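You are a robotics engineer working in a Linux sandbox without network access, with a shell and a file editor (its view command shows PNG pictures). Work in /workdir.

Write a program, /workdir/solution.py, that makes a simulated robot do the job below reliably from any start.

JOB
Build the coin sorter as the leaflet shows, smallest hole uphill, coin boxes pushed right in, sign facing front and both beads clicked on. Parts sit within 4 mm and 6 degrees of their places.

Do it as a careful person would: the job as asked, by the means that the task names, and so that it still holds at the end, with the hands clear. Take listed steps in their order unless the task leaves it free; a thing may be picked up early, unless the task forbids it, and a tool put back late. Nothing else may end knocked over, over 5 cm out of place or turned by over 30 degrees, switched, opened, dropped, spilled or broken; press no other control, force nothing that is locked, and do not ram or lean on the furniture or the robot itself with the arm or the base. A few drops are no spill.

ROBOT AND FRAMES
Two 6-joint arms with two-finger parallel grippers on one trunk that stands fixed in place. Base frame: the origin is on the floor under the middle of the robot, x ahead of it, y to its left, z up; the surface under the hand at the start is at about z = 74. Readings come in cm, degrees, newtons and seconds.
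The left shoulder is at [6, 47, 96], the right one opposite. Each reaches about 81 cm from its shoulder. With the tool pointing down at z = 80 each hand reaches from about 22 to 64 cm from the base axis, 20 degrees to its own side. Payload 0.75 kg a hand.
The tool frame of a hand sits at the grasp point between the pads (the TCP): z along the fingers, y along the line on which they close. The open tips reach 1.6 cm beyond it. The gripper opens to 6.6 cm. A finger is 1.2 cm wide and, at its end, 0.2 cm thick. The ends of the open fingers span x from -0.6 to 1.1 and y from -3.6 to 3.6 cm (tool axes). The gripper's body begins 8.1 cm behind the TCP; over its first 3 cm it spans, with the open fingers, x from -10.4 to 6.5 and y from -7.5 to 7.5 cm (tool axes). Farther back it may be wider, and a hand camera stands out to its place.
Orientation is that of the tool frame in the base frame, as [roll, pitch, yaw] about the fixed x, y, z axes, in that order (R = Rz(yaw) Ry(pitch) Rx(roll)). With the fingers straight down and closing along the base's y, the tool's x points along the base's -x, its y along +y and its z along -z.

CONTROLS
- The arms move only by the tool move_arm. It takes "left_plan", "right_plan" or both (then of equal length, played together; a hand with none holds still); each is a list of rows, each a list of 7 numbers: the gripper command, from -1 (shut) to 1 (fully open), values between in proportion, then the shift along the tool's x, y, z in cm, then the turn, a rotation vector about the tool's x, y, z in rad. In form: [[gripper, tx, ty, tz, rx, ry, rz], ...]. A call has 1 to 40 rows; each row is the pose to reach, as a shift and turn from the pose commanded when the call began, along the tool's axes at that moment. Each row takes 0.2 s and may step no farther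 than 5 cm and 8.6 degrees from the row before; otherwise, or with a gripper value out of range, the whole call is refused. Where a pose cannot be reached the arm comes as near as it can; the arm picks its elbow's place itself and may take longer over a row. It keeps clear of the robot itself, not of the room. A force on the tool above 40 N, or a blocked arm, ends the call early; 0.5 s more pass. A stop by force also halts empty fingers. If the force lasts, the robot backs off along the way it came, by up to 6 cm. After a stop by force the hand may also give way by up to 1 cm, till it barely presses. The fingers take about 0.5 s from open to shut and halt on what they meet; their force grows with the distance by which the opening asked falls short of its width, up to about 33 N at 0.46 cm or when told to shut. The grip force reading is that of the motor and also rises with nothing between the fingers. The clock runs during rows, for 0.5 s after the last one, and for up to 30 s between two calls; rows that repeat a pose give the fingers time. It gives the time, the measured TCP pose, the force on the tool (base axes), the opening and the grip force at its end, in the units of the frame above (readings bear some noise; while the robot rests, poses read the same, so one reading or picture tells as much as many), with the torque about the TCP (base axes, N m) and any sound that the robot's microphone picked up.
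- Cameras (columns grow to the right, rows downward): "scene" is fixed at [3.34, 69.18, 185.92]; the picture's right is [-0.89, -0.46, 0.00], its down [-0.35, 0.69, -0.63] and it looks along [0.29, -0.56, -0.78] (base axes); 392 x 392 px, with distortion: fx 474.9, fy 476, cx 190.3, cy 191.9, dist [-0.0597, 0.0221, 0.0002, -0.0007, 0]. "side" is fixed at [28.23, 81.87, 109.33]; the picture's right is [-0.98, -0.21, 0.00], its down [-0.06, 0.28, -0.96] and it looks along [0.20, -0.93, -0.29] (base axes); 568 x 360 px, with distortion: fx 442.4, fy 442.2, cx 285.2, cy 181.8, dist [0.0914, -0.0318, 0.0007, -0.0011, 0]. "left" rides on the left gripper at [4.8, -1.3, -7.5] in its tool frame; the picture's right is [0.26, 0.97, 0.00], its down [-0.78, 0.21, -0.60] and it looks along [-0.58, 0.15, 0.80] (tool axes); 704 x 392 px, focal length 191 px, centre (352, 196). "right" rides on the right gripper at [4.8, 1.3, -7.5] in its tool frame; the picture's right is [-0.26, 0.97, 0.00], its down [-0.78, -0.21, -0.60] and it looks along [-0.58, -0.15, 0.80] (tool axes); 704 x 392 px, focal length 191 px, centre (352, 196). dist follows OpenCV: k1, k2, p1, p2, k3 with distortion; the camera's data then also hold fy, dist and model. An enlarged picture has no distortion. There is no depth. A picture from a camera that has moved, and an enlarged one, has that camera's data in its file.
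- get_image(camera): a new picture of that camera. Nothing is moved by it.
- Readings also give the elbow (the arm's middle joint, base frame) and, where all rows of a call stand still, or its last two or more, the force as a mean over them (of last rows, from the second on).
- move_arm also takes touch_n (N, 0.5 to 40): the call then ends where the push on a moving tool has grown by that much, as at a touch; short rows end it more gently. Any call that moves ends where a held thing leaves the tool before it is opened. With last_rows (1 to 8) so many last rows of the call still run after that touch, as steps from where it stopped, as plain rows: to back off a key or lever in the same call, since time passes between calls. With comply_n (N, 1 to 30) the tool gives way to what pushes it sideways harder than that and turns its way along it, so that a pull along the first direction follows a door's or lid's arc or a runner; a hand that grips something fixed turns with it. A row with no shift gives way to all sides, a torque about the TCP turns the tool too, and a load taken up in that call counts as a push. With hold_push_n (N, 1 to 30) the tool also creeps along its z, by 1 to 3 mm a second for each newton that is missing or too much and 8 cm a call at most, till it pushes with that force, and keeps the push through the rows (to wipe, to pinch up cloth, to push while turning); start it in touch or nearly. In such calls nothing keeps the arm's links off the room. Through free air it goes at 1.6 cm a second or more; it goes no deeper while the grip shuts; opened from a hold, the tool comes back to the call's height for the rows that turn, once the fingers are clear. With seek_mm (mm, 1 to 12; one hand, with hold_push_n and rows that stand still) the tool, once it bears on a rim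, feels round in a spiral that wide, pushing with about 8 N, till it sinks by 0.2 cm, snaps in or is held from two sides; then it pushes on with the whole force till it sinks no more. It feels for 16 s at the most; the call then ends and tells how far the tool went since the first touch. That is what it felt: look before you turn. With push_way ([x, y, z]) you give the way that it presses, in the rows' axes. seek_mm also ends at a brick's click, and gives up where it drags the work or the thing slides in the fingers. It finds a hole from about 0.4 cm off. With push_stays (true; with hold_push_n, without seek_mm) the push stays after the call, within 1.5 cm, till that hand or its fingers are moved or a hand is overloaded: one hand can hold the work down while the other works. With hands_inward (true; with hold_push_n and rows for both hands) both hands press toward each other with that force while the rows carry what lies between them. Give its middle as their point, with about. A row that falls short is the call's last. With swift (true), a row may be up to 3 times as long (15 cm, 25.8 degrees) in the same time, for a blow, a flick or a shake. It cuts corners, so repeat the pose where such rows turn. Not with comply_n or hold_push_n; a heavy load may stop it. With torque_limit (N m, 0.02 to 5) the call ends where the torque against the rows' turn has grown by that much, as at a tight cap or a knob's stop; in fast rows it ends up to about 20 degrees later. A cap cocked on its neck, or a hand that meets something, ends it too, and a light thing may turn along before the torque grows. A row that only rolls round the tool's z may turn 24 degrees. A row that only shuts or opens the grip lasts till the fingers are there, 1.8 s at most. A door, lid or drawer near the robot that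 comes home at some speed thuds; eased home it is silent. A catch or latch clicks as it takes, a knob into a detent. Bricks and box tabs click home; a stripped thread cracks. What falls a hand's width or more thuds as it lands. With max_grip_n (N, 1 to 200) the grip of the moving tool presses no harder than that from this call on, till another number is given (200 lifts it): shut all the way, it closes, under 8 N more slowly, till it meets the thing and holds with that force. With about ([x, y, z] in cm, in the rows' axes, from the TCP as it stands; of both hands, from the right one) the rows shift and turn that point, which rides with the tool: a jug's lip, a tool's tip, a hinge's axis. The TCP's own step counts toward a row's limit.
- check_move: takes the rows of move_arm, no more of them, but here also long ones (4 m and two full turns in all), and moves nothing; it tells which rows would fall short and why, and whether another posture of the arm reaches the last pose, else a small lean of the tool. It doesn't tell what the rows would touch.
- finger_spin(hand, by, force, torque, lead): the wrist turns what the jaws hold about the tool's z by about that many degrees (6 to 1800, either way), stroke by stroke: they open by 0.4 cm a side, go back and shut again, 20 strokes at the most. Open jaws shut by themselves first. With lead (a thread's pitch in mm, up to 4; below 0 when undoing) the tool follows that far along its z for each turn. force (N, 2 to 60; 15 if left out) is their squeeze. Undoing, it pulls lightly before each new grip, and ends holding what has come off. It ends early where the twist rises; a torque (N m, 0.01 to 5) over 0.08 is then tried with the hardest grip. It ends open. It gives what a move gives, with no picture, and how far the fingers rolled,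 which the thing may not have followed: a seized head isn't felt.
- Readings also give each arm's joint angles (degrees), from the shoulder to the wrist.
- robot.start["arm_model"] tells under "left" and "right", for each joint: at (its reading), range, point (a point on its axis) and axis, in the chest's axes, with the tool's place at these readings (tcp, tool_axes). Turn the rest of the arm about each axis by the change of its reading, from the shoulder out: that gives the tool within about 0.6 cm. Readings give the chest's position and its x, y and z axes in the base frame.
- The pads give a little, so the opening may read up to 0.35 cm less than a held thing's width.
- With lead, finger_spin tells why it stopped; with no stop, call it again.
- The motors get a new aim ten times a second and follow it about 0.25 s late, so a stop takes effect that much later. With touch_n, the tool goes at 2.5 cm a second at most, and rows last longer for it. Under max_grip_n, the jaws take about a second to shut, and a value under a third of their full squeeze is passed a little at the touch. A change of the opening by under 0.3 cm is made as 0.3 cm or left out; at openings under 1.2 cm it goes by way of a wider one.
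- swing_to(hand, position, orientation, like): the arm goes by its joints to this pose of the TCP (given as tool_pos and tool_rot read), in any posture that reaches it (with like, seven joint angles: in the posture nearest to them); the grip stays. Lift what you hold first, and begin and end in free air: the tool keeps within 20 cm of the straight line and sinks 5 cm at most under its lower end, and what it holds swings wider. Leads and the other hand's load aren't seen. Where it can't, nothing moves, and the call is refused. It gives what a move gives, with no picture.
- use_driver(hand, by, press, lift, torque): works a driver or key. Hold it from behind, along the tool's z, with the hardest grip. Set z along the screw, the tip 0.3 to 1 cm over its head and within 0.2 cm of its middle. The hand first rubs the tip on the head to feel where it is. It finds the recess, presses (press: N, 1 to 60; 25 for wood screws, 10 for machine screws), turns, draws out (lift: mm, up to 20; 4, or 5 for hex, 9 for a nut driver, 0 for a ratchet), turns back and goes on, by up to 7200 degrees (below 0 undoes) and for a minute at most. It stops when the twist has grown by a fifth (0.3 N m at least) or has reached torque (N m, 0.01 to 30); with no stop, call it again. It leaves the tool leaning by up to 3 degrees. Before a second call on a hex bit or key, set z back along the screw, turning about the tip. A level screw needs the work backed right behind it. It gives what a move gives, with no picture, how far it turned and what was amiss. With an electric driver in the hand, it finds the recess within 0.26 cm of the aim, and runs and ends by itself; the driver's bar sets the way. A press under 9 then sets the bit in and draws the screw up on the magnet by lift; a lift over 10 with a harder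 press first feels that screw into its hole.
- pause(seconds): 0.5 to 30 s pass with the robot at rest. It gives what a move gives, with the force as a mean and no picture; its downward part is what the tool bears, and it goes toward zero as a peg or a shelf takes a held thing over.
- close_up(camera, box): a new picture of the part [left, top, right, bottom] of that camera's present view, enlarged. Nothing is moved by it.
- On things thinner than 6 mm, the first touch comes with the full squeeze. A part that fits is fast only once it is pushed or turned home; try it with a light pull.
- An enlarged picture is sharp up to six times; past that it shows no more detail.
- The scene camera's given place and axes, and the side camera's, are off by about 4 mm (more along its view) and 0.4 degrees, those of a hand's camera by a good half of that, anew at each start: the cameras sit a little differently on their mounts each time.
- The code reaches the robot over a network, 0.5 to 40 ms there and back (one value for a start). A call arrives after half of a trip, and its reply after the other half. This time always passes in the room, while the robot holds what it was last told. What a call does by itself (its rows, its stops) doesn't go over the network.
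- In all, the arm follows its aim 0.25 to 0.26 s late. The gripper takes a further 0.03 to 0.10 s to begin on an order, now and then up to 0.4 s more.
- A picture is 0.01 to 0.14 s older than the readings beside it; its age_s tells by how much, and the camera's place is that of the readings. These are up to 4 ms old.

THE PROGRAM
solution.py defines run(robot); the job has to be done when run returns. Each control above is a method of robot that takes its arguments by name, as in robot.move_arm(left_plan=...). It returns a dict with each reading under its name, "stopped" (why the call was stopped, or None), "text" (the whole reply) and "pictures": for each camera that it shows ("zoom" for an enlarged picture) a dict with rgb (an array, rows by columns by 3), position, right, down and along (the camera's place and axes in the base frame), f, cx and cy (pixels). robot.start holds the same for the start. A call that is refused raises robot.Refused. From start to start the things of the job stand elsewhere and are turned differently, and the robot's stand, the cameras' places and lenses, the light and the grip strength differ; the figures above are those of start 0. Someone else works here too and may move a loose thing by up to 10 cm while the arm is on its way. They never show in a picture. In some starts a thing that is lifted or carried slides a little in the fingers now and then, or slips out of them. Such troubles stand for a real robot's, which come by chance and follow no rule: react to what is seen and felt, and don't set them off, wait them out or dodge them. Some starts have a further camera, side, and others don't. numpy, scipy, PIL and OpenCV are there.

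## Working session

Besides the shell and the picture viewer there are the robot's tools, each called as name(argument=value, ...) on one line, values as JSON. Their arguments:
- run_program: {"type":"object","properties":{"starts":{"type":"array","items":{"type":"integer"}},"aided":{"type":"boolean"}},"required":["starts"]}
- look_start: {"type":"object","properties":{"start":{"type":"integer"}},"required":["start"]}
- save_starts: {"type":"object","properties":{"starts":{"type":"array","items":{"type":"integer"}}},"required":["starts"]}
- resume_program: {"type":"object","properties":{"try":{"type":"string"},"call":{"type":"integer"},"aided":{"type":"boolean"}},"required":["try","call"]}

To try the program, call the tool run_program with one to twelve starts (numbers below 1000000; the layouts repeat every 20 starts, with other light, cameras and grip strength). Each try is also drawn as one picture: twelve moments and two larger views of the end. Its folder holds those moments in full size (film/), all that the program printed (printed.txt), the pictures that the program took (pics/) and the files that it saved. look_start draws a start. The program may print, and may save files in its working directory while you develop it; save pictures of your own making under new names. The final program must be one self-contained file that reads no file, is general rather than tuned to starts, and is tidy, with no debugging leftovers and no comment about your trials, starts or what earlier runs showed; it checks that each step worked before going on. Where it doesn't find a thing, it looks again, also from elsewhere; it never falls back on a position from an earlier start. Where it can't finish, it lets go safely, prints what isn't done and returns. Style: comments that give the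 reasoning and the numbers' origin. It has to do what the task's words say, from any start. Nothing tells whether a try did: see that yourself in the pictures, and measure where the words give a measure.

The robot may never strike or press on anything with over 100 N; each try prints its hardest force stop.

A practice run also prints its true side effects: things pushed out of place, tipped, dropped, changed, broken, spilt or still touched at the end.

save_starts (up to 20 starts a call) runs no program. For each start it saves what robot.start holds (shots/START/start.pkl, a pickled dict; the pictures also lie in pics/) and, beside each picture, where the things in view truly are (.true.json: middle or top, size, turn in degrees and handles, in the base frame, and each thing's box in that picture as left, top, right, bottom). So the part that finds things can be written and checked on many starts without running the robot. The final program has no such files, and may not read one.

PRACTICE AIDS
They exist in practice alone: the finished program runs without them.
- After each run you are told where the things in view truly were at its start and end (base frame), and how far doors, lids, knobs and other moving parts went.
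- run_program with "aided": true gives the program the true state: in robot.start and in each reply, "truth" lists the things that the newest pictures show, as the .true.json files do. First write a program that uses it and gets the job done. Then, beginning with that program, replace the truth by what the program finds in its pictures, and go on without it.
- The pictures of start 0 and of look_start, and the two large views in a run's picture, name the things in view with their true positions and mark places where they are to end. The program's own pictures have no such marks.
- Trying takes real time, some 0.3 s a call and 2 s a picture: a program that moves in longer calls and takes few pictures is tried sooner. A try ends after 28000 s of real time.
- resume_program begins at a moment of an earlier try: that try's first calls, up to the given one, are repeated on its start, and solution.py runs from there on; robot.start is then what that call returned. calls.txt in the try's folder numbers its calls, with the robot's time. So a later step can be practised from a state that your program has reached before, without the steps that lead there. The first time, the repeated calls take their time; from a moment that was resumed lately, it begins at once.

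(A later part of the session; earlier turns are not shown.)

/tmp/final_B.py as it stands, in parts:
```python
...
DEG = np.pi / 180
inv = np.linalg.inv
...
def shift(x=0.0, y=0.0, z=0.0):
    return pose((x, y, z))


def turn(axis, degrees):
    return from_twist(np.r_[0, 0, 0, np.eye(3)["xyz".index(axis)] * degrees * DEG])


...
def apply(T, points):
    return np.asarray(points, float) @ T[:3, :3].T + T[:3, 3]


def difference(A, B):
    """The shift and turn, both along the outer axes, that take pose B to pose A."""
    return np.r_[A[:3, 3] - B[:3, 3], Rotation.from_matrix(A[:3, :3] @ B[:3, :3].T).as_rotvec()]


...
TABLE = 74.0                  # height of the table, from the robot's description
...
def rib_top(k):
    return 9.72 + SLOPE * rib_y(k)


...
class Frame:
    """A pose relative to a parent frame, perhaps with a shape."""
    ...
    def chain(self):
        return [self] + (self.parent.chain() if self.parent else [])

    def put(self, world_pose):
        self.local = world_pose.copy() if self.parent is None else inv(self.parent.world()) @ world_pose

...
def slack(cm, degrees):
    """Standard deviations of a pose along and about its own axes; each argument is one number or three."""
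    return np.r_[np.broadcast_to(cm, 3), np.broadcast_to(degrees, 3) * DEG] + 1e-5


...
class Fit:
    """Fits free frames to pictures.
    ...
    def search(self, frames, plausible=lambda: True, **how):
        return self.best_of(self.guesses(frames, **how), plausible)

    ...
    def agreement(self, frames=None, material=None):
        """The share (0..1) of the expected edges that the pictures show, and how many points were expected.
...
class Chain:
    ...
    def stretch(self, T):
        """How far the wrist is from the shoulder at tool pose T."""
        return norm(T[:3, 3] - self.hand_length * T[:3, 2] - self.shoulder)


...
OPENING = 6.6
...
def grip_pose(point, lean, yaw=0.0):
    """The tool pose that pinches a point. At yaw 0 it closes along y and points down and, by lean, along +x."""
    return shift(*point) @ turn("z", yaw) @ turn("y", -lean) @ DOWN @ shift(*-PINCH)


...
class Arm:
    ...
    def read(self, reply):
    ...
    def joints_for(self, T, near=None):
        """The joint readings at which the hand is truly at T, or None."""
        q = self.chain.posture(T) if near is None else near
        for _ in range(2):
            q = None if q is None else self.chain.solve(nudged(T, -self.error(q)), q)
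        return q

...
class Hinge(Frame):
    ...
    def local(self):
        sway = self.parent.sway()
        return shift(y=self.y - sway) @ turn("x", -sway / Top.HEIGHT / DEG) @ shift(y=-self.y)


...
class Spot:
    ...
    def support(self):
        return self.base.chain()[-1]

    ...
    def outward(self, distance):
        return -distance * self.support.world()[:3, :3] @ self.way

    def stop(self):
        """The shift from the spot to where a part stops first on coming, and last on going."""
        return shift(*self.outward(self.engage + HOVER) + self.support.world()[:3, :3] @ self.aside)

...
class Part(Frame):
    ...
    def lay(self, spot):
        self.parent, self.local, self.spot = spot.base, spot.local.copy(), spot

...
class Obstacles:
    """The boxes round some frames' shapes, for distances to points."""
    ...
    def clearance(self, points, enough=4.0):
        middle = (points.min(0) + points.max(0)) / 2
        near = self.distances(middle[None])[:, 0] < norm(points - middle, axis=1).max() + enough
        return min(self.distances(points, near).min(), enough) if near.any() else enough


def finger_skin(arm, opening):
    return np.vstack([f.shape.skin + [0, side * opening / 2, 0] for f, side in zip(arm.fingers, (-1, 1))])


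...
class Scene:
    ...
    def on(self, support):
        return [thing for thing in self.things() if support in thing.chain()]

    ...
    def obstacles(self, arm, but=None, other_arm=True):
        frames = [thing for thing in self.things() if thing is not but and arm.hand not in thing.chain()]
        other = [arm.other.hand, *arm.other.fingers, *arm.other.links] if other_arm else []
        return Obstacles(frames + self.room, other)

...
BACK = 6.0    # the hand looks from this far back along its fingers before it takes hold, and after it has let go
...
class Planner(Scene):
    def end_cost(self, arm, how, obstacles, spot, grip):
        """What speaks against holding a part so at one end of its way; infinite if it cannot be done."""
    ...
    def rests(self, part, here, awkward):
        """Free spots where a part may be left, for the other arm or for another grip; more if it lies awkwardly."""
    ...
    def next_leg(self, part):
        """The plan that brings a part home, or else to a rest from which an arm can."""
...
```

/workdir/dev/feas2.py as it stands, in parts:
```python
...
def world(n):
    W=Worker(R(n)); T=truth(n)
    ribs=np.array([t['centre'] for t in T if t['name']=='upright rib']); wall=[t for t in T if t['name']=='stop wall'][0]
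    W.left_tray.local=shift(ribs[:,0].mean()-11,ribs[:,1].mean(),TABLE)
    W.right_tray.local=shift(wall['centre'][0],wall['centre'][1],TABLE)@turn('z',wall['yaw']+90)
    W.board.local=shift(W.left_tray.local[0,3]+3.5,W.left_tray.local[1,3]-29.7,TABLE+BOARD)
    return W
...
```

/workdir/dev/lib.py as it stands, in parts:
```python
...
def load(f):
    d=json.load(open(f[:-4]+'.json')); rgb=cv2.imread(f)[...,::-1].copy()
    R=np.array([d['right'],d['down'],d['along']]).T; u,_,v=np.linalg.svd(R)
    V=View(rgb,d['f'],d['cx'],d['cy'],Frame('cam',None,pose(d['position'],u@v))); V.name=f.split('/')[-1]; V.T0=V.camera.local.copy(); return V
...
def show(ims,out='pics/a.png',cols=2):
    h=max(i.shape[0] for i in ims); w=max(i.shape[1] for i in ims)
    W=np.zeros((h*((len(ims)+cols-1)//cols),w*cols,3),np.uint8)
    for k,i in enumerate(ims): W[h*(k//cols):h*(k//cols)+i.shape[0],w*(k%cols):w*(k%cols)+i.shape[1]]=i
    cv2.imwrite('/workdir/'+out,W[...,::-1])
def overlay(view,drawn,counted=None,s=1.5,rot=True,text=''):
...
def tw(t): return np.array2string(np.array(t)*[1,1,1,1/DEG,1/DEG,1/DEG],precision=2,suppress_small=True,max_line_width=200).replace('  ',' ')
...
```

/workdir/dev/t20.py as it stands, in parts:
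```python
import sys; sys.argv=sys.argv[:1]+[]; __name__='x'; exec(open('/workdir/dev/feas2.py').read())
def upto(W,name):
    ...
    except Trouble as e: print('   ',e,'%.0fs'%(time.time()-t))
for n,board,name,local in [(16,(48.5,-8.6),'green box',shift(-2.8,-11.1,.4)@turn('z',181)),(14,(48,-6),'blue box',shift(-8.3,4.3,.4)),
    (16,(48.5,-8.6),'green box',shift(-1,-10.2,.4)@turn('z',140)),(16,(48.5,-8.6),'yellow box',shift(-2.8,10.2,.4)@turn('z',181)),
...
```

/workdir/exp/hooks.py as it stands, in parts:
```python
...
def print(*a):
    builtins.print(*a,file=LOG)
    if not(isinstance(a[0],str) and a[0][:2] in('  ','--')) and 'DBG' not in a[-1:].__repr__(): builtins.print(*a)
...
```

```bash
cd /workdir; sed -n 100,145p runs/048_start39/calls.txt | tr '\n' ';'; python3 - <<'E'
from PIL import Image,ImageDraw
import glob,json
fs=[glob.glob('runs/048_start39/pics/%03d_*.png'%n)[0] for n in (34,108,113,115,127,128,139,142)]
W=Image.new('RGB',(704*2,392*4))
for i,f in enumerate(fs):
    im=Image.open(f).rotate(180); ImageDraw.Draw(im).text((4,4),f.split('/')[-1],fill=(255,255,0)); W.paste(im,(704*(i%2),392*(i//2)))
    print(f,json.load(open(f[:-4]+'.json'))['position'])
W.save('pics/a.png')
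E
```

```text
100 185.9 s move_arm;101 190.5 s move_arm;102 193.7 s move_arm;103 194.8 s move_arm;104 194.8 s get_image;105 195.7 s close_up;106 195.8 s close_up;107 196.0 s close_up;108 196.1 s close_up;109 196.2 s close_up;110 196.3 s close_up;111 196.4 s close_up;112 196.5 s close_up;113 199.2 s move_arm;114 203.8 s move_arm;115 204.5 s move_arm;116 204.6 s close_up;117 207.1 s move_arm;118 207.1 s close_up;119 209.4 s move_arm;120 210.5 s move_arm;121 211.7 s move_arm;122 212.4 s move_arm;123 214.6 s move_arm;124 219.8 s move_arm;125 224.3 s move_arm;126 225.7 s move_arm;127 226.8 s move_arm;128 231.4 s move_arm;129 235.0 s move_arm;130 236.1 s move_arm;131 236.2 s close_up;132 236.7 s get_image;133 240.4 s move_arm;134 241.6 s move_arm;135 241.6 s close_up;136 241.8 s get_image;137 243.0 s move_arm;138 244.2 s move_arm;139 245.3 s move_arm;140 246.5 s move_arm;141 247.6 s move_arm;142 249.2 s move_arm;143 250.7 s move_arm;144 250.7 s close_up;145 250.8 s get_image;runs/048_start39/pics/034_left.png [28.33, 23.93, 105.53]
runs/048_start39/pics/108_zoom.png [52.48, -18.73, 88.29]
runs/048_start39/pics/113_zoom.png [49.96, 26.47, 85.87]
runs/048_start39/pics/115_zoom.png [53.84, 27.36, 85.03]
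runs/048_start39/pics/127_left.png [37.81, 26.17, 104.4]
runs/048_start39/pics/128_zoom.png [37.82, 26.16, 104.43]
runs/048_start39/pics/139_zoom.png [56.35, 27.75, 89.32]
runs/048_start39/pics/142_zoom.png [58.88, 28.1, 86.81]
```

View /workdir/pics/a.png

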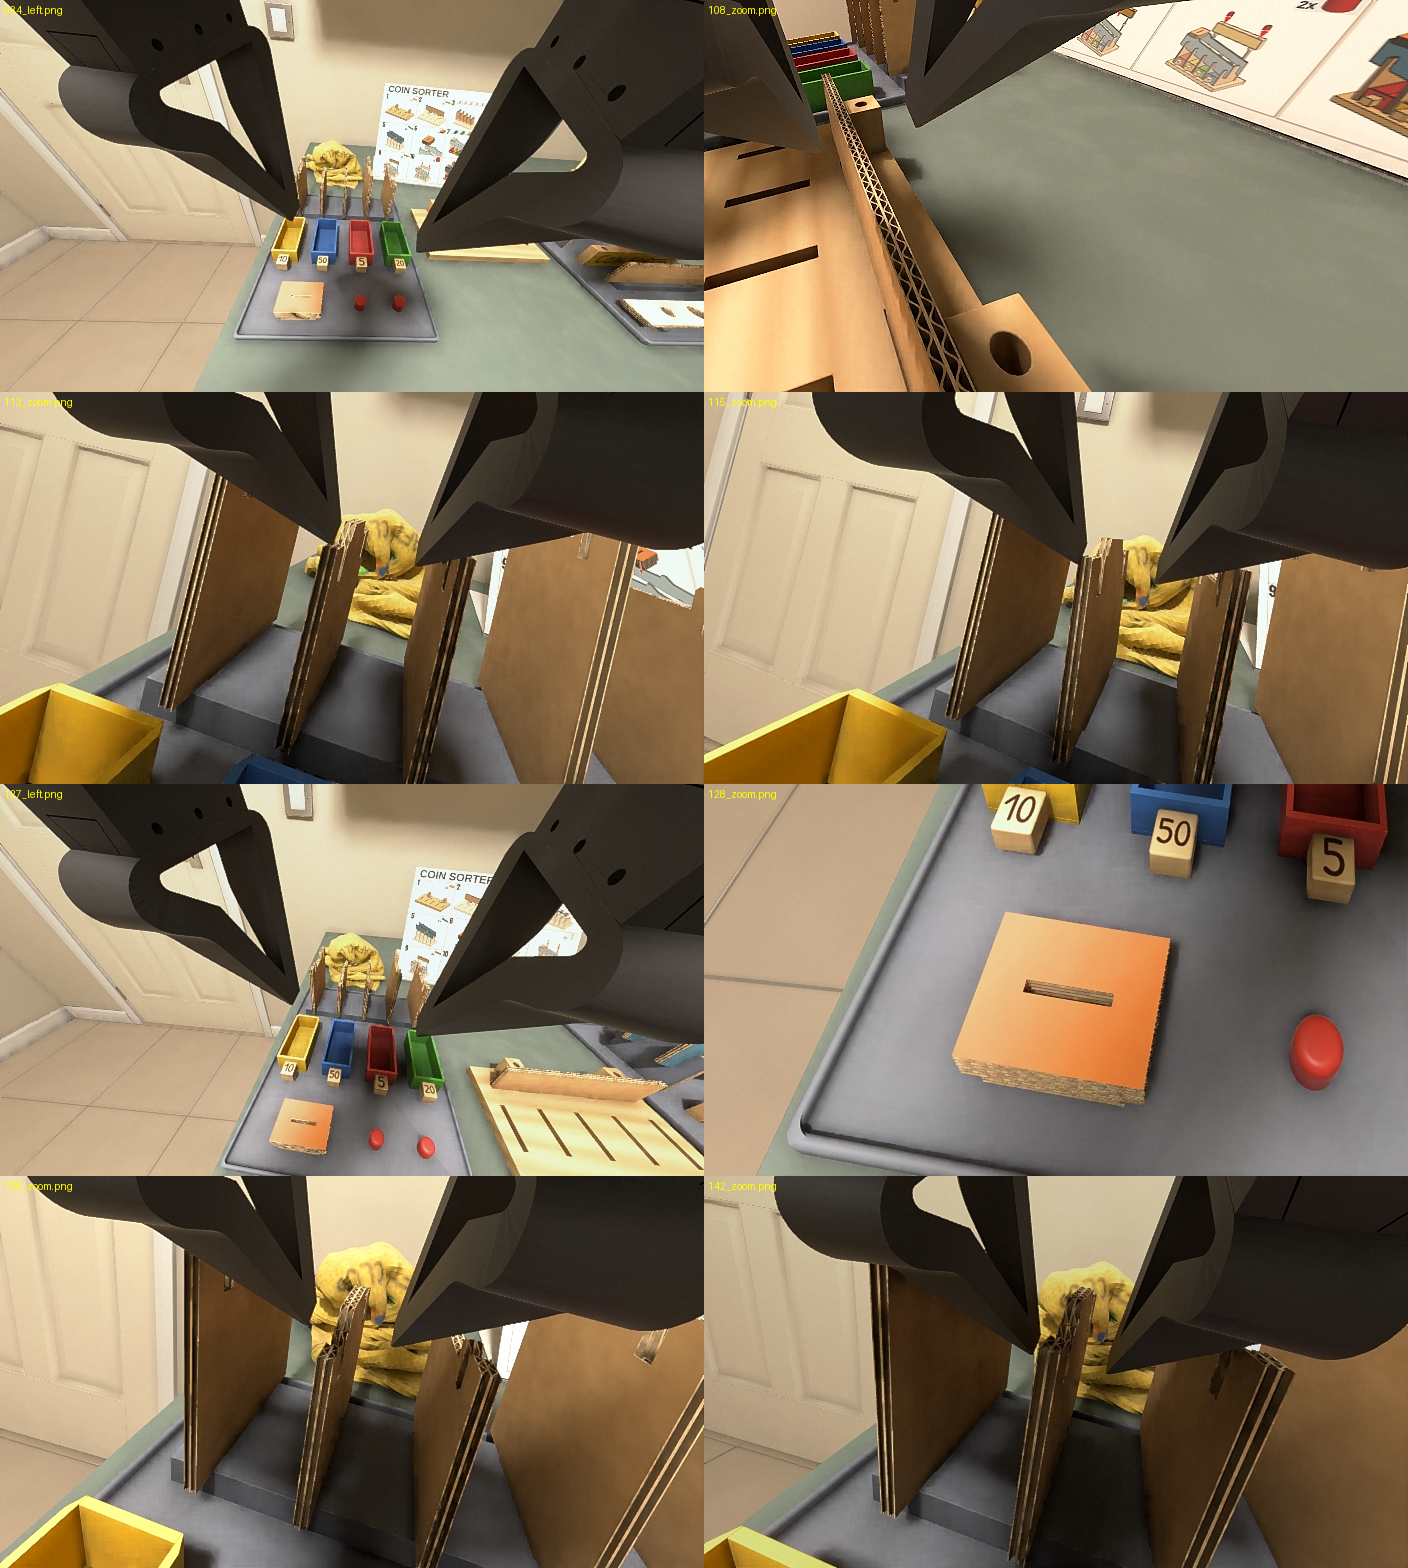

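```bash
cd /workdir; cat src/30_vision.py | sed -n 230,413p; grep -n "def rib_shape" -A14 src/20_shapes.py; sed -n 1,30p src/20_shapes.py; cat runs/048_start39/pics/113_zoom.json
```

```text
    normal: np.ndarray      # the direction across the edge in the picture
    materials: np.ndarray   # on both sides
    weight: np.ndarray      # less where both sides are of one material, for such an edge is faint


class Fit:
    """Fits free frames to pictures.

    sights: (view, frames that are drawn in it, those of them whose edges count).
    free: {frame: slack}; each is held by that much to its present pose, or to the one given in centres.
    """

    def __init__(self, sights, free, centres=None):
        self.sights, self.free = sights, list(free)
        self.prior = [(centres or {}).get(frame, frame.local).copy() for frame in self.free]
        self.stiffness = 1 / np.concatenate([free[frame] for frame in self.free]) ** 2
        self.groups, self.support = [], []

    def draw(self):
        self.groups = []
        for view, drawn, counted in self.sights:
            view.render(drawn)
            for frame in counted:
                edges = view.edge_points(frame)
                if len(edges.points):
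                    self.groups.append((view, edges))

    def departure(self):
        return np.concatenate([to_twist(inv(T) @ frame.local) for T, frame in zip(self.prior, self.free)])

    def surprise(self):
        """The sum of squares of how far the free frames have moved, in units of their slack."""
        return self.stiffness @ self.departure() ** 2

    def linearised(self, view, edges):
        """Where the edge points lie across their edges (px), and how that changes with the free frames."""
        points = apply(edges.frame.world(), edges.points)
        C = view.camera.world()
        seen = apply(inv(C), points)
        across = np.sum(view.project(seen) * edges.normal, 1)
        slope = np.c_[edges.normal, -np.sum(edges.normal * seen[:, :2], 1) / seen[:, 2]] * view.f / seen[:, 2:]
        slope = slope @ C[:3, :3].T
        J = np.zeros((len(points), 6 * len(self.free)))
        moves_thing, moves_camera = edges.frame.chain(), view.camera.chain()
        for k, frame in enumerate(self.free):
            sign = (frame in moves_thing) - (frame in moves_camera)
            if sign:
                J[:, 6 * k:6 * k + 6] = sign * np.einsum("ni,nij->nj", slope, frame.jacobian(points))
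        return across, J

    def settle(self, reach, widths):
        """Finds edges within reach px, then pulls the frames to them, heeding ever nearer ones only."""
        found = [view.edge_candidates(edges, reach) for view, edges in self.groups]
        for width in widths:
            H, g = np.diag(self.stiffness), -self.stiffness * self.departure()
            self.support = []
            for (view, edges), (places, quality) in zip(self.groups, found):
                across, J = self.linearised(view, edges)
                gaps = places - across[:, None]
                belief = quality * np.exp(-0.5 * (gaps / width) ** 2)
                share = belief / (belief.sum(1, keepdims=True) + 0.15)
                # Neighbouring points err together, so about four of them count as one measurement.
                weight = edges.weight / (4 * max(width, 0.7) ** 2)
                H += J.T @ (J * (weight * share.sum(1))[:, None])
                g += J.T @ (weight * np.sum(share * gaps, 1))
                self.support.append((edges, np.max(quality * np.exp(-0.5 * (gaps / 1.2) ** 2), 1)))
            step = np.linalg.solve(H, g)
            for k, frame in enumerate(self.free):
                frame.local = frame.local @ from_twist(step[6 * k:6 * k + 6])

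    def refine(self, reach=6):
        self.draw()
        self.settle(reach, np.geomspace(reach / 2, 1.5, 6))
        self.draw()
        self.settle(3, (1.3, 1.0, 0.8, 0.7, 0.7))
        return self

    def guesses(self, frames, count=2500, keep=3):
        """Samples poses of some free frames within their slack and narrows in on the best few."""
        self.draw()
        columns = np.concatenate([6 * self.free.index(f) + np.arange(6) for f in frames])
        sigma = self.stiffness[columns] ** -0.5
        total = sum(len(edges.points) for _, edges in self.groups)
        if not total:
            return []
        probes = []
        for view, edges in self.groups:
            pick = RANDOM.random(len(edges.points)) < 350 / total
            if pick.any():
                bins = np.rint(np.arctan2(edges.normal[pick, 1], edges.normal[pick, 0]) * 8 / np.pi).astype(int) % 8
                probes.append((view, edges.frame, edges.points[pick], bins, edges.weight[pick]))

        def worlds(frame, moved):
            local = moved.get(frame, frame.local[None])
            return local if frame.parent is None else worlds(frame.parent, moved) @ local

        def locals_at(twists):
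            moved = {}
            for k, frame in enumerate(frames):
                step = np.tile(np.eye(4), (len(twists), 1, 1))
                step[:, :3, :3] = Rotation.from_rotvec(twists[:, 6 * k + 3:6 * k + 6]).as_matrix()
                step[:, :3, 3] = twists[:, 6 * k:6 * k + 3]
                moved[frame] = frame.local @ step
            return moved

        def pixels_at(twists):
            moved = locals_at(twists)
            for view, frame, points, bins, weight in probes:
                T = (inv(worlds(view.camera, moved)) @ worlds(frame, moved)).astype(np.float32)
                seen = points.astype(np.float32) @ T[:, :3, :3].transpose(0, 2, 1) + T[:, None, :3, 3]
                yield view, np.broadcast_to(view.project(seen), (len(twists), len(points), 2)), bins, weight

        def scores(twists, spread):
            value = 0
            for view, pixels, bins, weight in pixels_at(twists):
                x, y = np.clip(pixels + 0.5, 0, [view.width - 1, view.height - 1]).astype(int).transpose(2, 0, 1)
                value = value + (view.edge_maps(spread)[bins, y, x] * view.inside(pixels, 1)) @ weight
            return value / min(total, 350) - 0.002 * np.sum((twists / sigma) ** 2, 1)

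        # How far the picture moves with each coordinate: steps are then scaled to move it by a given amount.
        unit = np.concatenate([p for _, p, _, _ in pixels_at(np.r_[[0 * sigma], np.diag(sigma * 0.01)])], 1)
        motion = (unit[1:] - unit[0]).reshape(len(sigma), -1) * 100
        metric = motion @ motion.T / unit.shape[1]

        def best_distinct(twists, value, apart, number):
            chosen = []
            for k in np.argsort(-value)[:600]:
                gaps = (twists[chosen] - twists[k]) / sigma
                if np.all(np.sum(gaps @ metric * gaps, 1) > apart ** 2):
                    chosen.append(k)
                    if len(chosen) == number:
                        break
            return twists[chosen]

        # The farther the picture may be off, the more blurred are the edges that the first samples are scored on.
        off = np.sqrt(np.trace(metric))
        rounds = (21, 11, 5) if off > 35 else (11, 5, 3) if off > 12 else (5, 3)
        twists = RANDOM.standard_normal((count, len(sigma))) * sigma * 1.2
        twists[0] = 0
        value = scores(twists, rounds[0])
        for spread in (rounds[0], *rounds, rounds[-1]):
            leaders = best_distinct(twists, value, spread, 12)
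            root = np.linalg.cholesky(inv(np.eye(len(sigma)) * 2 + metric / (0.45 * spread) ** 2))
            twists = np.repeat(leaders, 60, 0)
            twists += RANDOM.standard_normal(twists.shape) @ root.T * sigma * (np.arange(len(twists)) % 60 > 0)[:, None]
            value = scores(twists, spread)
        leaders = best_distinct(twists, value, 4, keep)
        moved = locals_at(leaders)
        return [{frame: moved[frame][k] for frame in frames} for k in range(len(leaders))]

    def best_of(self, guesses, plausible=lambda: True):
        """Refines from where things are and from some guesses, and keeps what the pictures bear out best."""
        start, best = self.poses(), None
        for guess in [{}] + guesses:
            adopt({**start, **guess})
            share, total = self.refine().agreement()
            merit = plausible(), (share - 0.25) * total - self.surprise()
            if best is None or merit > best[0]:
                best = merit, self.poses(), self.support
        _, found, self.support = best
        adopt(found)
        self.draw()
        return self

    def search(self, frames, plausible=lambda: True, **how):
        return self.best_of(self.guesses(frames, **how), plausible)

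    def poses(self):
        return {frame: frame.local.copy() for frame in self.free}

    def undo(self):
        adopt(dict(zip(self.free, self.prior)))

    def agreement(self, frames=None, material=None):
        """The share (0..1) of the expected edges that the pictures show, and how many points were expected.

        It may be confined to some frames, and to the edges along one material.
        """
        found = expected = 0
        for edges, hits in self.support:
            if frames is None or edges.frame in frames:
                weight = edges.weight * (np.any(edges.materials == material, 1) if material else 1)
                found, expected = found + weight @ hits, expected + weight.sum()
        return found / max(expected, 1), expected
54:def rib_shape(k):
55-    """Rib k from the left. Four have a bed for the ramp between two lugs; the last has a raised stop instead."""
56-    top, (inner, outer) = rib_top(k), around(RAIL_X, SLOT)
57-    half = [(4.6, 0), (4.6, top), (outer + 0.2, top), (outer, top - 0.3), (outer, top - NOTCH), (inner, top - NOTCH),
58-            (inner, top - 0.3), (inner - 0.2, top)]
59-    half += [(2.1, top), (1.96, top - 0.3), (1.96, top - 1)] if k < 4 else [(2.0, top), (1.6, top + 0.82)]
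60-    outline = tab_outline(0, 5) + mirrored(half)
61-    return Shape().prism([(z, x) for x, z in outline], "y", *around(0, CARD), "card", "flute").done()
62-
63-
64-def ramp_shape():
65-    holes = [circle(0, 6.25 - 5.27 * k, 0.79 + 0.22 * k) for k in range(4)]
66-    return Shape().block((-1.9, 1.9), (-11.8, 11.8), (0, 0.9), "white", "flute", holes=holes).done()
67-
68-
# --------------------------------------------------------------------------------------
# The kit, as the leaflet names it. Its sizes are measured from enlarged pictures of the parts.
# On the board, x points to the back, y to the left (uphill), and z starts at its top face.
# --------------------------------------------------------------------------------------

TABLE = 74.0                  # height of the table, from the robot's description
CARD = 0.6                    # wall, ribs and rails are cut from card this thick
SLOT = 0.68                   # width of the slots and notches that take it
TAB = 1.27                    # length of the tabs
PITCH = 5.2                   # from rib to rib
TILT = 10.0                   # slope of the ramp in degrees
SLOPE = np.tan(TILT * DEG)
NOTCH = 1.8                   # depth of the notches in ribs and rails
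BOARD = 1.65                  # height of the board's top face; the board is 1.4 thick
WALL_X, RAIL_X, POST_X, POST_Y = 5.05, 2.9, 6.9, 7.5
SEAT_Y, SEAT_Z = 10.6, 5.82   # the block's seat on a rail, from the top of the rail's middle notch
COLLAR, POST_LENGTH, SIGN_HEIGHT = 13.78, 19.5, 4.4
PEG = 0.8                     # length of the thinner peg at a post's top, which takes the bead
BEAD_HEIGHT = 1.8
FLOOR = 0.4                   # of the trays


def rib_y(k):
    return (2 - k) * PITCH


def rib_top(k):
    return 9.72 + SLOPE * rib_y(k)


{"position": [49.96, 26.47, 85.87], "right": [-0.0985, 0.9682, -0.2297], "down": [0.006, 0.2313, 0.9728], "along": [0.9951, 0.0945, -0.0285], "f": 279.9, "cx": 330.0, "cy": 287.5, "age_s": 0.023}
```

```bash
cd /workdir; cat > /tmp/t39.py <<'E'
import sys; sys.argv=sys.argv[:1]; __name__='x'; exec(open('/workdir/dev/feas2.py').read())
W=world(19); arm=W.left; print(W.left_tray.local[:3,3])
d='/workdir/runs/048_start39/pics/'
cam0=arm.camera.local.copy()
# camera on the hand from the three finger pictures
sights=[]
for n,w in ((3,1.6),(5,4.0),(8,6.6)):
    v=load(d+'%03d_left.png'%n); v.camera=arm.camera
    fs=[Frame('finger',arm.hand,shift(y=s*w/2),f.shape) for f,s in zip(arm.fingers,(-1,1))]; sights.append((v,fs,fs))
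fit=Fit(sights,{arm.camera:slack(.25,.25)}).search([arm.camera],keep=6); print('cam',tw(difference(arm.camera.local,cam0)),fit.agreement())
for f,s in zip(arm.fingers,(-1,1)): f.local=shift(y=s*1.5)
things=W.on(W.left_tray); rib=[p for p in W.parts if p.name=='rib 5'][0]
ims=[]
for n,tray in ((113,W.left_tray.local.copy()),(115,shift(3,0)@W.left_tray.local@turn('z',-2))):
    v=load(d+'%03d_zoom.png'%n); read=v.T0@inv(cam0); v.camera=arm.camera; W.left_tray.local=tray
    best=None
    for k in range(4):
        arm.hand.put(read)
        fit=Fit([(v,things+arm.fingers,things)],{arm.hand:slack(1.3,3)}).search([arm.hand],count=8000,keep=6)
        if best is None or fit.agreement()[0]>best[0]: best=fit.agreement()[0],arm.hand.world()
    arm.hand.put(best[1]); print(n,best[0],'hand - read',tw(difference(best[1],read)),'lean',np.arccos(-best[1][2,2])/DEG)
    for f in arm.fingers:
        p=f.shape.points; tip=p[p[:,2]>1.5]; print('   tip in rib frame',apply(inv(rib.world())@f.world(),tip).mean(0),'rib top',rib_top(4))
    ims.append(overlay(v,things+arm.fingers,s=1.2))
show(ims,cols=2)
E
python3 /tmp/t39.py
```

```text
[55.  23.7 74. ]
cam [ 0.12 0.1  0.09 -0.08 -0.07 -0.07] (np.float64(0.9463812561517799), np.float64(332.0))
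113 0.8339004330737093 hand - read [ 1.  -0.07 0.64 0.02 -1.75 1.14] lean 54.62486356013896
   tip in rib frame [-5.09  -3.193  8.699] rib top 7.8861994006319645
   tip in rib frame [-4.972 -0.141  8.621] rib top 7.8861994006319645
115 0.6912996943129426 hand - read [ 0.81 -0.55 0.67 0.18 -1.38 2.42] lean 55.714096064848974
   tip in rib frame [-4.396 -2.113  8.125] rib top 7.8861994006319645
   tip in rib frame [-4.567  0.937  8.124] rib top 7.8861994006319645
```

View /workdir/pics/a.png

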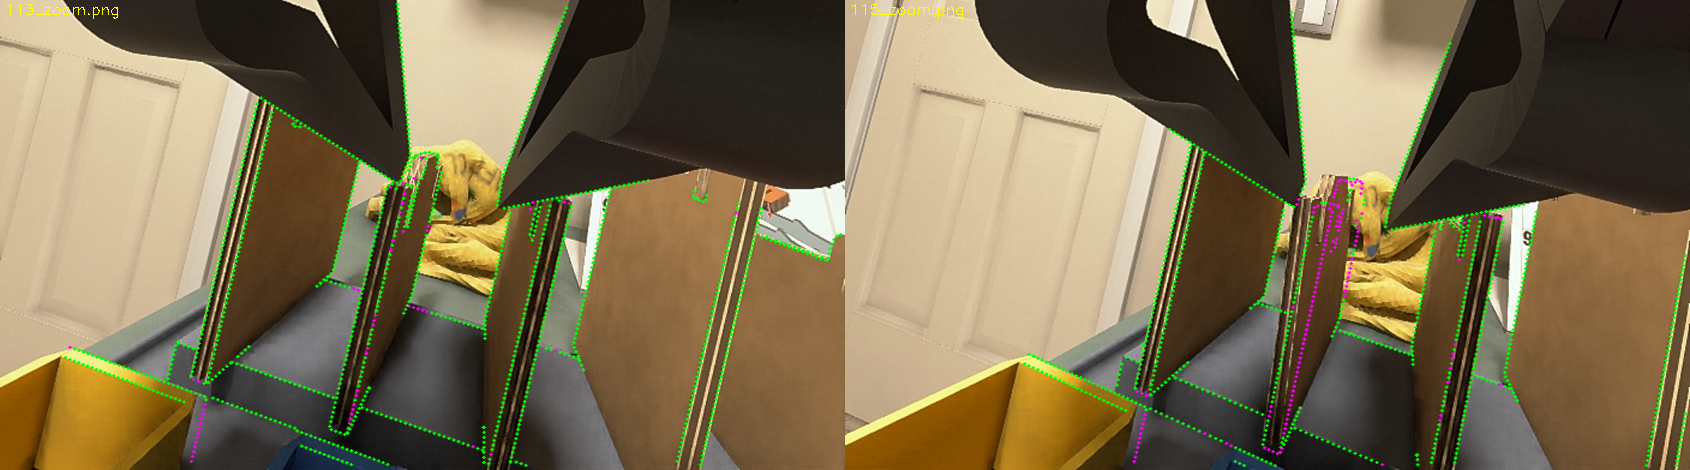

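```bash
cd /workdir; cat > /tmp/t39b.py <<'E'
import sys; sys.argv=sys.argv[:1]; __name__='x'; exec(open('/workdir/dev/feas2.py').read())
def upto(W,name):
    for p in W.parts:
        if p.name==name: return p
        p.lay(p.home)
W=world(19); W.left_tray.local=shift(57.2,24.4,TABLE)@turn('z',-3.1); W.board.local[:2,3]=48.6,-6.6
print(W.left.chain.shoulder,W.right.chain.shoulder)
p=upto(W,'green box'); here=replace(p.spot,local=p.local)
for b in W.boxes: print(b.name,b.world()[:3,3])
def costs(spot,how):
    out=[]
    for arm in W.arms:
        ob=W.obstacles(arm,but=p,other_arm=False)
        out.append(arm.name[0]+' '+' '.join('%4.1f'%W.end_cost(arm,how,ob,spot,grip_pose(how.points[0],l,how.yaw)) for l in how.leans))
    return ' | '.join(out)
print('here',costs(here,p.how))
for b in W.boxes: print('bay',b.name,costs(b.home,p.how))
for r in W.rests(p,here,True): print('rest',r.support.name,r.local[:3,3],costs(r,p.how))
t=time.time()
try: pl=W.next_leg(p); print(pl.arm.name,pl.target.local[:3,3],pl.cost)
except Trouble as e: print(e)
print(time.time()-t)
E
python3 /tmp/t39b.py
```

```text
[ 5.98 47.01 96.  ] [  5.98 -46.99  96.  ]
green box [56.249 14.237 74.4  ]
blue box [56.984 27.817 74.4  ]
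yellow box [57.352 34.607 74.4  ]
red box [56.617 21.027 74.4  ]
here l  inf  inf  inf  inf  inf  inf | r  inf  inf  inf  inf  inf  inf
bay green box l  inf  inf  inf  inf  inf  inf | r  4.2  3.0  2.3  2.2  2.5  2.7
bay blue box l  inf  inf  inf  inf  inf  inf | r  3.7  3.0  2.3  2.2  2.5  2.7
bay yellow box l  8.5  5.6  4.2  3.6  3.5  3.6 | r  5.0  3.0  2.3  2.2  2.5  2.7
bay red box l  5.6  3.4  2.3  2.2  2.5  2.7 | r  6.5  3.8  2.5  2.3  2.5  2.7
rest board [ 0.25 -7.8   0.  ] l  inf  inf  inf  inf  inf  inf | r  3.7  3.0  2.3  2.2  2.5  2.7
rest board [0.25 2.6  0.  ] l  8.5  5.6  4.2  3.6  3.5  3.6 | r  5.0  3.0  2.3  2.2  2.5  2.7
rest board [0.25 7.8  0.  ] l  5.6  3.4  2.3  2.2  2.5  2.7 | r  6.5  3.8  2.5  2.3  2.5  2.7
rest left tray [ -3.4 -10.2   0.4] l  inf  inf  4.9  2.4  2.2  3.8 | r  inf  inf  inf  inf  inf  inf
no arm can bring the green box to its place
0.7786569595336914
```

```bash
cd /workdir; cat >> /tmp/t39b.py <<'E'
def why(arm,how,spot,grip):
    hold=spot.world()@grip
    poses=hold,hold@shift(z=-BACK),shift(*spot.outward(spot.engage+.5))@hold,spot.stop()@hold
    between=[*poses,hold@shift(z=-BACK/2)]
    fingers=finger_skin(arm,min(how.width+how.gap,OPENING))
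    res={}
    for th in W.things()+W.room:
        if th is p: continue
        ob=Obstacles([th]); f=min(ob.clearance(apply(T,fingers)) for T in between); b=min(ob.clearance(apply(T,arm.hand.shape.skin)) for T in between)
        if f<.3 or b<1: res[th.name]='f%.2f b%.2f'%(f,b)
    q=arm.joints_for(hold)
    return 'stretch %.1f'%max(arm.chain.stretch(T) for T in poses),None if q is None else (q/DEG).round(),res
for l in range(20,85,5): print(l,*why(W.left,p.how,here,grip_pose(p.how.points[0],l)))
for how in p.hows[1:]:
  for pt in how.points:
    for l in (0,10,20,30,40,50,60): print(how.yaw,pt,l,*why(W.left,how,here,grip_pose(pt,l if how.yaw==0 else -l,how.yaw)))
E
python3 /tmp/t39b.py | tail -56
```

```text
0.7629804611206055
20 stretch 49.8 [ 40.  45.  81. -19.  40.  50.] {'ramp': 'f3.44 b0.30', 'back rail': 'f3.30 b0.09', 'front rail': 'f3.58 b0.39', 'slot block': 'f4.00 b0.80'}
25 stretch 48.4 [ 41.  43.  85. -27.  35.  59.] {'ramp': 'f3.44 b0.26', 'back rail': 'f3.34 b0.72', 'front rail': 'f3.58 b0.39', 'slot block': 'f4.00 b0.84'}
30 stretch 47.2 [ 43.  42.  89. -39.  31.  70.] {'ramp': 'f3.48 b0.32', 'front rail': 'f3.58 b0.40', 'slot block': 'f4.00 b0.88'}
35 stretch 46.0 [ 44.  42.  92. -53.  28.  85.] {'ramp': 'f3.52 b0.40', 'front rail': 'f3.58 b0.39', 'slot block': 'f4.00 b0.93'}
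40 stretch 45.0 [ 45.  42.  95. -68.  28. 101.] {'ramp': 'f3.57 b0.41', 'front rail': 'f3.58 b0.38', 'slot block': 'f4.00 b1.00'}
45 stretch 44.1 [ 46.  42.  98. -83.  29. 116.] {'ramp': 'f3.61 b0.46', 'front rail': 'f3.58 b0.38'}
50 stretch 43.4 [ 47.  43. 100. -95.  33. 129.] {'ramp': 'f3.66 b0.65', 'front rail': 'f3.58 b0.39'}
55 stretch 42.8 [  49.   45.  101. -105.   37.  138.] {'front rail': 'f3.58 b0.41'}
60 stretch 42.4 [  50.   46.  102. -112.   42.  146.] {'left tray': 'f0.89 b0.32', 'front rail': 'f3.58 b0.80', 'table': 'f1.29 b0.72'}
65 stretch 42.2 [  50.   48.  103. -117.   48.  152.] {'left tray': 'f0.92 b0.05', 'right bead': 'f0.00 b1.89', 'table': 'f1.32 b-0.14'}
70 stretch 42.2 [  51.   51.  103. -120.   54.  156.] {'left tray': 'f0.96 b-0.16', 'right bead': 'f-0.10 b1.86', 'table': 'f1.36 b-0.98'}
75 stretch 42.4 [  52.   53.  102. -123.   60.  159.] {'left tray': 'f0.79 b-0.09', 'right bead': 'f-0.10 b1.78', 'table': 'f1.19 b-1.80'}
80 stretch 42.8 [  52.   56.  101. -125.   66.  162.] {'left tray': 'f0.25 b-0.20', 'right bead': 'f-0.10 b1.62', 'table': 'f0.65 b-2.58'}
0 (0, 0, 2.3) 0 stretch 60.8 [33. 72. 22.  0. 86. 30.] {'back rail': 'f2.39 b0.90'}
0 (0, 0, 2.3) 10 stretch 57.3 [35. 58. 50. -6. 64. 34.] {'ramp': 'f2.30 b0.42', 'back rail': 'f1.82 b0.09', 'slot block': 'f2.52 b0.78'}
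0 (0, 0, 2.3) 20 stretch 54.3 [ 37.  52.  64. -15.  48.  42.] {'ramp': 'f1.99 b0.29', 'back rail': 'f1.82 b0.08', 'slot block': 'f2.52 b0.78'}
0 (0, 0, 2.3) 30 stretch 51.5 [ 39.  48.  75. -30.  35.  57.] {'ramp': 'f1.99 b0.25', 'back rail': 'f1.82 b0.07', 'front rail': 'f2.16 b0.38', 'slot block': 'f2.52 b0.77', 'red box': 'f0.27 b4.00'}
0 (0, 0, 2.3) 40 stretch 49.2 [ 41.  47.  83. -56.  28.  83.] {'ramp': 'f2.01 b0.24', 'back rail': 'f1.82 b0.07', 'front rail': 'f2.13 b0.39', 'slot block': 'f2.53 b0.78', 'red box': 'f0.12 b4.00'}
0 (0, 0, 2.3) 50 stretch 47.4 [ 43.  47.  88. -87.  29. 115.] {'ramp': 'f2.02 b0.26', 'back rail': 'f1.82 b0.07', 'front rail': 'f2.13 b0.39', 'slot block': 'f2.61 b0.81', 'red box': 'f-0.04 b4.00'}
0 (0, 0, 2.3) 60 stretch 46.2 [  44.   50.   92. -109.   37.  137.] {'left tray': 'f1.49 b0.92', 'ramp': 'f2.01 b0.29', 'back rail': 'f1.83 b0.98', 'front rail': 'f2.13 b0.39', 'slot block': 'f3.03 b0.95', 'red box': 'f-0.35 b3.40', 'right bead': 'f3.53 b0.30'}
0 (3, 0, 2.3) 0 stretch 63.4 None {}
0 (3, 0, 2.3) 10 stretch 59.9 [33. 68. 30. -5. 73. 31.] {}
0 (3, 0, 2.3) 20 stretch 56.8 [ 35.  58.  52. -13.  53.  38.] {'back rail': 'f1.85 b0.07', 'slot block': 'f2.52 b0.77'}
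0 (3, 0, 2.3) 30 stretch 54.0 [ 37.  53.  65. -26.  39.  51.] {'ramp': 'f2.03 b0.28', 'back rail': 'f1.82 b0.08', 'slot block': 'f2.52 b0.77', 'red box': 'f0.27 b4.00'}
0 (3, 0, 2.3) 40 stretch 51.6 [ 39.  51.  75. -49.  30.  74.] {'ramp': 'f2.02 b0.24', 'back rail': 'f1.82 b0.07', 'front rail': 'f2.48 b0.39', 'slot block': 'f2.52 b0.78', 'red box': 'f0.12 b3.88'}
0 (3, 0, 2.3) 50 stretch 49.7 [ 41.  51.  81. -81.  28. 106.] {'ramp': 'f2.00 b0.26', 'back rail': 'f1.82 b0.08', 'front rail': 'f2.13 b0.38', 'slot block': 'f2.63 b0.78', 'red box': 'f-0.04 b2.79'}
0 (3, 0, 2.3) 60 stretch 48.5 [  42.   52.   85. -106.   35.  131.] {'left tray': 'f1.49 b0.92', 'ramp': 'f2.11 b0.27', 'back rail': 'f1.82 b0.07', 'front rail': 'f2.13 b0.39', 'slot block': 'f3.04 b0.82', 'red box': 'f-0.60 b1.47'}
0 (-2.8, 0, 2.3) 0 stretch 58.4 [34. 60. 45.  0. 74. 31.] {'ramp': 'f2.12 b0.33', 'back rail': 'f1.82 b0.09', 'slot block': 'f2.52 b0.79'}
0 (-2.8, 0, 2.3) 10 stretch 55.0 [36. 53. 61. -6. 58. 36.] {'ramp': 'f2.01 b0.27', 'back rail': 'f1.82 b0.08', 'slot block': 'f2.52 b0.78'}
0 (-2.8, 0, 2.3) 20 stretch 52.0 [ 38.  48.  73. -17.  44.  46.] {'ramp': 'f2.02 b0.25', 'back rail': 'f1.82 b0.07', 'front rail': 'f2.15 b0.38', 'slot block': 'f2.52 b0.77'}
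0 (-2.8, 0, 2.3) 30 stretch 49.3 [ 41.  45.  82. -34.  33.  63.] {'ramp': 'f2.00 b0.28', 'back rail': 'f1.82 b0.07', 'front rail': 'f2.14 b0.38', 'slot block': 'f2.55 b0.77'}
0 (-2.8, 0, 2.3) 40 stretch 47.0 [ 43.  44.  90. -62.  28.  92.] {'ramp': 'f1.99 b0.28', 'back rail': 'f1.82 b0.62', 'front rail': 'f2.13 b0.38', 'slot block': 'f2.63 b0.83'}
0 (-2.8, 0, 2.3) 50 stretch 45.3 [ 45.  45.  95. -91.  31. 122.] {'ramp': 'f2.04 b0.35', 'front rail': 'f2.13 b0.38', 'slot block': 'f2.76 b0.94'}
0 (-2.8, 0, 2.3) 60 stretch 44.2 [  47.   47.   98. -110.   40.  141.] {'left tray': 'f1.49 b0.92', 'ramp': 'f2.16 b0.44', 'front rail': 'f2.13 b0.38', 'right bead': 'f2.37 b0.31'}
180 (0, 0, 2.3) 0 stretch 60.2 [  33.   68.   31.   -0.   82. -150.] {'back rail': 'f1.95 b0.08', 'slot block': 'f2.60 b0.78'}
180 (0, 0, 2.3) 10 stretch 56.7 [  35.   57.   53.   -6.   62. -146.] {'ramp': 'f2.00 b0.31', 'back rail': 'f1.82 b0.07', 'slot block': 'f2.52 b0.77'}
180 (0, 0, 2.3) 20 stretch 53.8 [  37.   51.   67.  -15.   46. -137.] {'ramp': 'f1.99 b0.29', 'back rail': 'f1.82 b0.08', 'front rail': 'f2.50 b0.53', 'slot block': 'f2.52 b0.77'}
180 (0, 0, 2.3) 30 stretch 51.0 [  39.   48.   77.  -31.   34. -121.] {'ramp': 'f2.00 b0.30', 'back rail': 'f1.82 b0.08', 'front rail': 'f2.13 b0.38', 'slot block': 'f2.56 b0.77', 'red box': 'f0.29 b4.00'}
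180 (0, 0, 2.3) 40 stretch 48.8 [ 41.  47.  84. -58.  28. -94.] {'ramp': 'f2.00 b0.30', 'back rail': 'f1.82 b0.08', 'front rail': 'f2.13 b0.38', 'slot block': 'f2.63 b0.78', 'red box': 'f0.09 b4.00'}
180 (0, 0, 2.3) 50 stretch 47.1 [ 43.  48.  89. -89.  30. -63.] {'ramp': 'f2.01 b0.25', 'back rail': 'f1.82 b0.25', 'front rail': 'f2.13 b0.38', 'slot block': 'f3.08 b0.89', 'red box': 'f-0.19 b3.99'}
180 (0, 0, 2.3) 60 stretch 46.1 [  45.   50.   92. -110.   38.  -41.] {'left tray': 'f1.54 b-0.17', 'ramp': 'f2.26 b0.29', 'front rail': 'f2.13 b0.38', 'red box': 'f-0.20 b3.39', 'table': 'f1.94 b-1.24'}
180 (3, 0, 2.3) 0 stretch 62.8 None {}
180 (3, 0, 2.3) 10 stretch 59.3 [  34.   65.   36.   -5.   70. -148.] {'back rail': 'f2.21 b0.31', 'slot block': 'f2.74 b0.77'}
180 (3, 0, 2.3) 20 stretch 56.3 [  35.   57.   55.  -14.   52. -141.] {'ramp': 'f2.25 b0.30', 'back rail': 'f1.82 b0.07', 'slot block': 'f2.52 b0.77'}
180 (3, 0, 2.3) 30 stretch 53.5 [  37.   52.   67.  -27.   38. -127.] {'ramp': 'f2.01 b0.29', 'back rail': 'f1.82 b0.07', 'front rail': 'f2.91 b0.40', 'slot block': 'f2.52 b0.78', 'red box': 'f0.29 b4.00'}
180 (3, 0, 2.3) 40 stretch 51.2 [  39.   51.   76.  -51.   29. -103.] {'ramp': 'f2.00 b0.32', 'back rail': 'f1.82 b0.07', 'front rail': 'f2.13 b0.38', 'slot block': 'f2.56 b0.77', 'red box': 'f0.09 b3.51'}
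180 (3, 0, 2.3) 50 stretch 49.4 [ 41.  51.  82. -83.  28. -71.] {'ramp': 'f2.01 b0.31', 'back rail': 'f1.82 b0.07', 'front rail': 'f2.13 b0.38', 'slot block': 'f2.78 b0.77', 'red box': 'f-0.27 b2.19', 'right bead': 'f4.00 b0.52'}
180 (3, 0, 2.3) 60 stretch 48.3 [  42.   53.   86. -107.   35.  -47.] {'left tray': 'f1.54 b-0.17', 'ramp': 'f2.24 b0.27', 'back rail': 'f1.82 b0.08', 'front rail': 'f2.13 b0.38', 'red box': 'f-0.94 b0.80', 'right bead': 'f4.00 b-0.40', 'table': 'f1.94 b-1.24'}
180 (-2.8, 0, 2.3) 0 stretch 57.8 [  35.   58.   49.   -0.   72. -148.] {'ramp': 'f2.00 b0.32', 'back rail': 'f1.82 b0.07', 'slot block': 'f2.52 b0.77'}
180 (-2.8, 0, 2.3) 10 stretch 54.4 [  37.   51.   64.   -7.   56. -143.] {'ramp': 'f2.01 b0.26', 'back rail': 'f1.82 b0.08', 'front rail': 'f2.47 b0.48', 'slot block': 'f2.52 b0.77'}
180 (-2.8, 0, 2.3) 20 stretch 51.5 [  39.   47.   75.  -17.   43. -133.] {'ramp': 'f1.99 b0.27', 'back rail': 'f1.82 b0.07', 'front rail': 'f2.13 b0.38', 'slot block': 'f2.54 b0.77'}
180 (-2.8, 0, 2.3) 30 stretch 48.8 [  41.   44.   84.  -35.   32. -115.] {'ramp': 'f2.01 b0.27', 'back rail': 'f1.82 b0.09', 'front rail': 'f2.13 b0.38', 'slot block': 'f2.63 b0.81'}
180 (-2.8, 0, 2.3) 40 stretch 46.6 [ 43.  44.  91. -64.  27. -86.] {'ramp': 'f2.06 b0.33', 'front rail': 'f2.13 b0.38', 'slot block': 'f2.78 b0.91'}
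180 (-2.8, 0, 2.3) 50 stretch 45.0 [ 45.  45.  95. -93.  31. -56.] {'ramp': 'f2.16 b0.40', 'front rail': 'f2.13 b0.38'}
180 (-2.8, 0, 2.3) 60 stretch 44.0 [  47.   48.   98. -111.   40.  -37.] {'ramp': 'f2.60 b0.44', 'front rail': 'f2.13 b0.39', 'table': 'f1.94 b-1.24'}
```

```bash
cd /workdir; for d in runs/047* runs/048*; do echo "$d: $(grep -h Mishap $d/printed.txt | sed 's/Mishap: //' | tr '\n' ' ' | cut -c1-260)"; done; grep -n "def left_tray_shape" -A22 src/20_shapes.py; grep -n "def box_shape" -A12 src/20_shapes.py; grep -h "rehearsed" runs/047*/log.txt | head -40
```

```text
runs/047_start20: 
runs/047_start21: the board is not where it was. 
runs/047_start22: the blue box is not where it was. 
runs/047_start23: 
runs/047_start24: the board is not where it was. 
runs/047_start25: 
runs/047_start26: the board is not where it was. 
runs/047_start27: 
runs/047_start28: 
runs/047_start29: the right arm was stopped: stopped in row 11 (right hand): the held thing left the tool; the commanded pose is now the measured one. the blue box is not where it was. the right arm was stopped: stopped in row 1 (right hand): the held thing left the tool; the c
runs/047_start30: the board is not where it was. the board is not where it was. 
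runs/047_start32: the board did not follow the hand. the red box is not where it was. 
runs/048_start31: 
runs/048_start33: the left arm was stopped: stopped in row 10 (left hand): the held thing left the tool; the commanded pose is now the measured one. the red box is not where it was. 
runs/048_start34: the board did not follow the hand. 
runs/048_start35: 
runs/048_start36: the slot block is not where it was. 
runs/048_start37: 
runs/048_start38: 
runs/048_start39: the rib 5 is not where it was. no arm can bring the green box to its place. no arm can bring the green box to its place. no arm can bring the green box to its place. no arm can bring the green box to its place. no arm can bring the green box to its place. no a
runs/048_start49: 
runs/048_start54: the green box is not where it was. the left arm was stopped: stopped in row 7 (left hand): the held thing left the tool; the commanded pose is now the measured one. 
runs/048_start56: the yellow box is not where it was. the left tray is not where it was. 
runs/048_start69: the green box is not where it was. 
123:def left_tray_shape():
124-    return tray_shape((-16.35, 16.35), [(around(11, 7), around(0, 24), 0.6 + TAB)])
125-
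126-
127-def right_tray_shape():
128-    return tray_shape((-9, 23.5), [(around(0, 2), around(0, 16), 0.6 + TAB),
129-                                   (around(13, 9), around(-11.25, CARD), 4.6), (around(13, 9), around(9.55, CARD), 7.7),
130-                                   (around(20.5, 2.2), around(-5, 2.2), 3.8), (around(20.5, 2.2), around(5, 2.2), 3.8)])
131-
132-
133-def finger_shape(side):
134-    """In tool axes, from the finger's inner face. The tapered end is exact; the rest is a little too large."""
135-    def own(points):
136-        return (np.array(points) * [1, side, 1])[::side]
137-
138-    shape = Shape().loft(own([(-2.03, 0.5, -3.6), (1.87, 0.46, -3.6), (1.87, 2.56, -3.6), (-2.03, 2.36, -3.6)]),
139-                         own([(-0.12, -0.045, 1.6), (0.88, -0.045, 1.6), (0.88, 0.1, 1.6), (-0.12, 0.1, 1.6)]),
140-                         "finger")
141-    for outline in ([(1.9, -3.3), (2.6, -4.0), (2.85, -4.9), (2.6, -5.7), (2.1, -6.1)],
142-                    [(-2.1, -3.4), (1.9, -3.4), (-3, -6), (2.1, -6), (-3, -9), (2.1, -9)]):
143-        shape.hull(own([(x, y, z) for x, z in outline for y in (0.4, 2.7)]), "finger")
144-    return shape.done()
145-
88:def box_shape():
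89-    hollow = rectangle((-4.0, 4.2), (-1.85, 1.85))
90-    shape = Shape().block((-4.3, 4.5), (-2.15, 2.15), (0.15, 3.4), "paint", holes=[hollow], inner="paint")
91-    shape.block((-4.3, 4.5), (-2.15, 2.15), (0, 0.15), "paint")
92-    return shape.block((-6.3, -4.3), (-0.89, 0.89), (0.85, 2.6), "wood").done()
93-
94-
95-def post_shape():
96-    profile = [(0.26, 0), (0.4, 0.3), (0.4, COLLAR - 1), (0.8, COLLAR - 1), (0.8, COLLAR), (0.4, COLLAR),
97-               (0.4, POST_LENGTH - PEG), (0.25, POST_LENGTH - PEG + 0.01), (0.25, 19.1), (0.1, POST_LENGTH)]
98-    return Shape().turned(profile, "wood", 16).done()
99-
100-
rehearsed None 73.67562571751819
rehearsed [48.   -5.63] 103.72387355661063
rehearsed None 76.22819207827304
rehearsed [48.   -5.49] 107.34534926410609
rehearsed [47.   -5.49] inf
rehearsed [48.5  -7.99] 99.91382988845831
rehearsed [48.   -6.37] 89.23447989371891
rehearsed [ 48.   -10.95] 81.39490787273215
rehearsed None 76.47499861946164
rehearsed None 75.71154404140395
rehearsed [ 48.   -10.93] 94.8377139549308
rehearsed [ 48.   -15.61] 84.85331043512224
rehearsed None 83.10968666045696
rehearsed [ 48.   -10.64] 80.87769035779107
```

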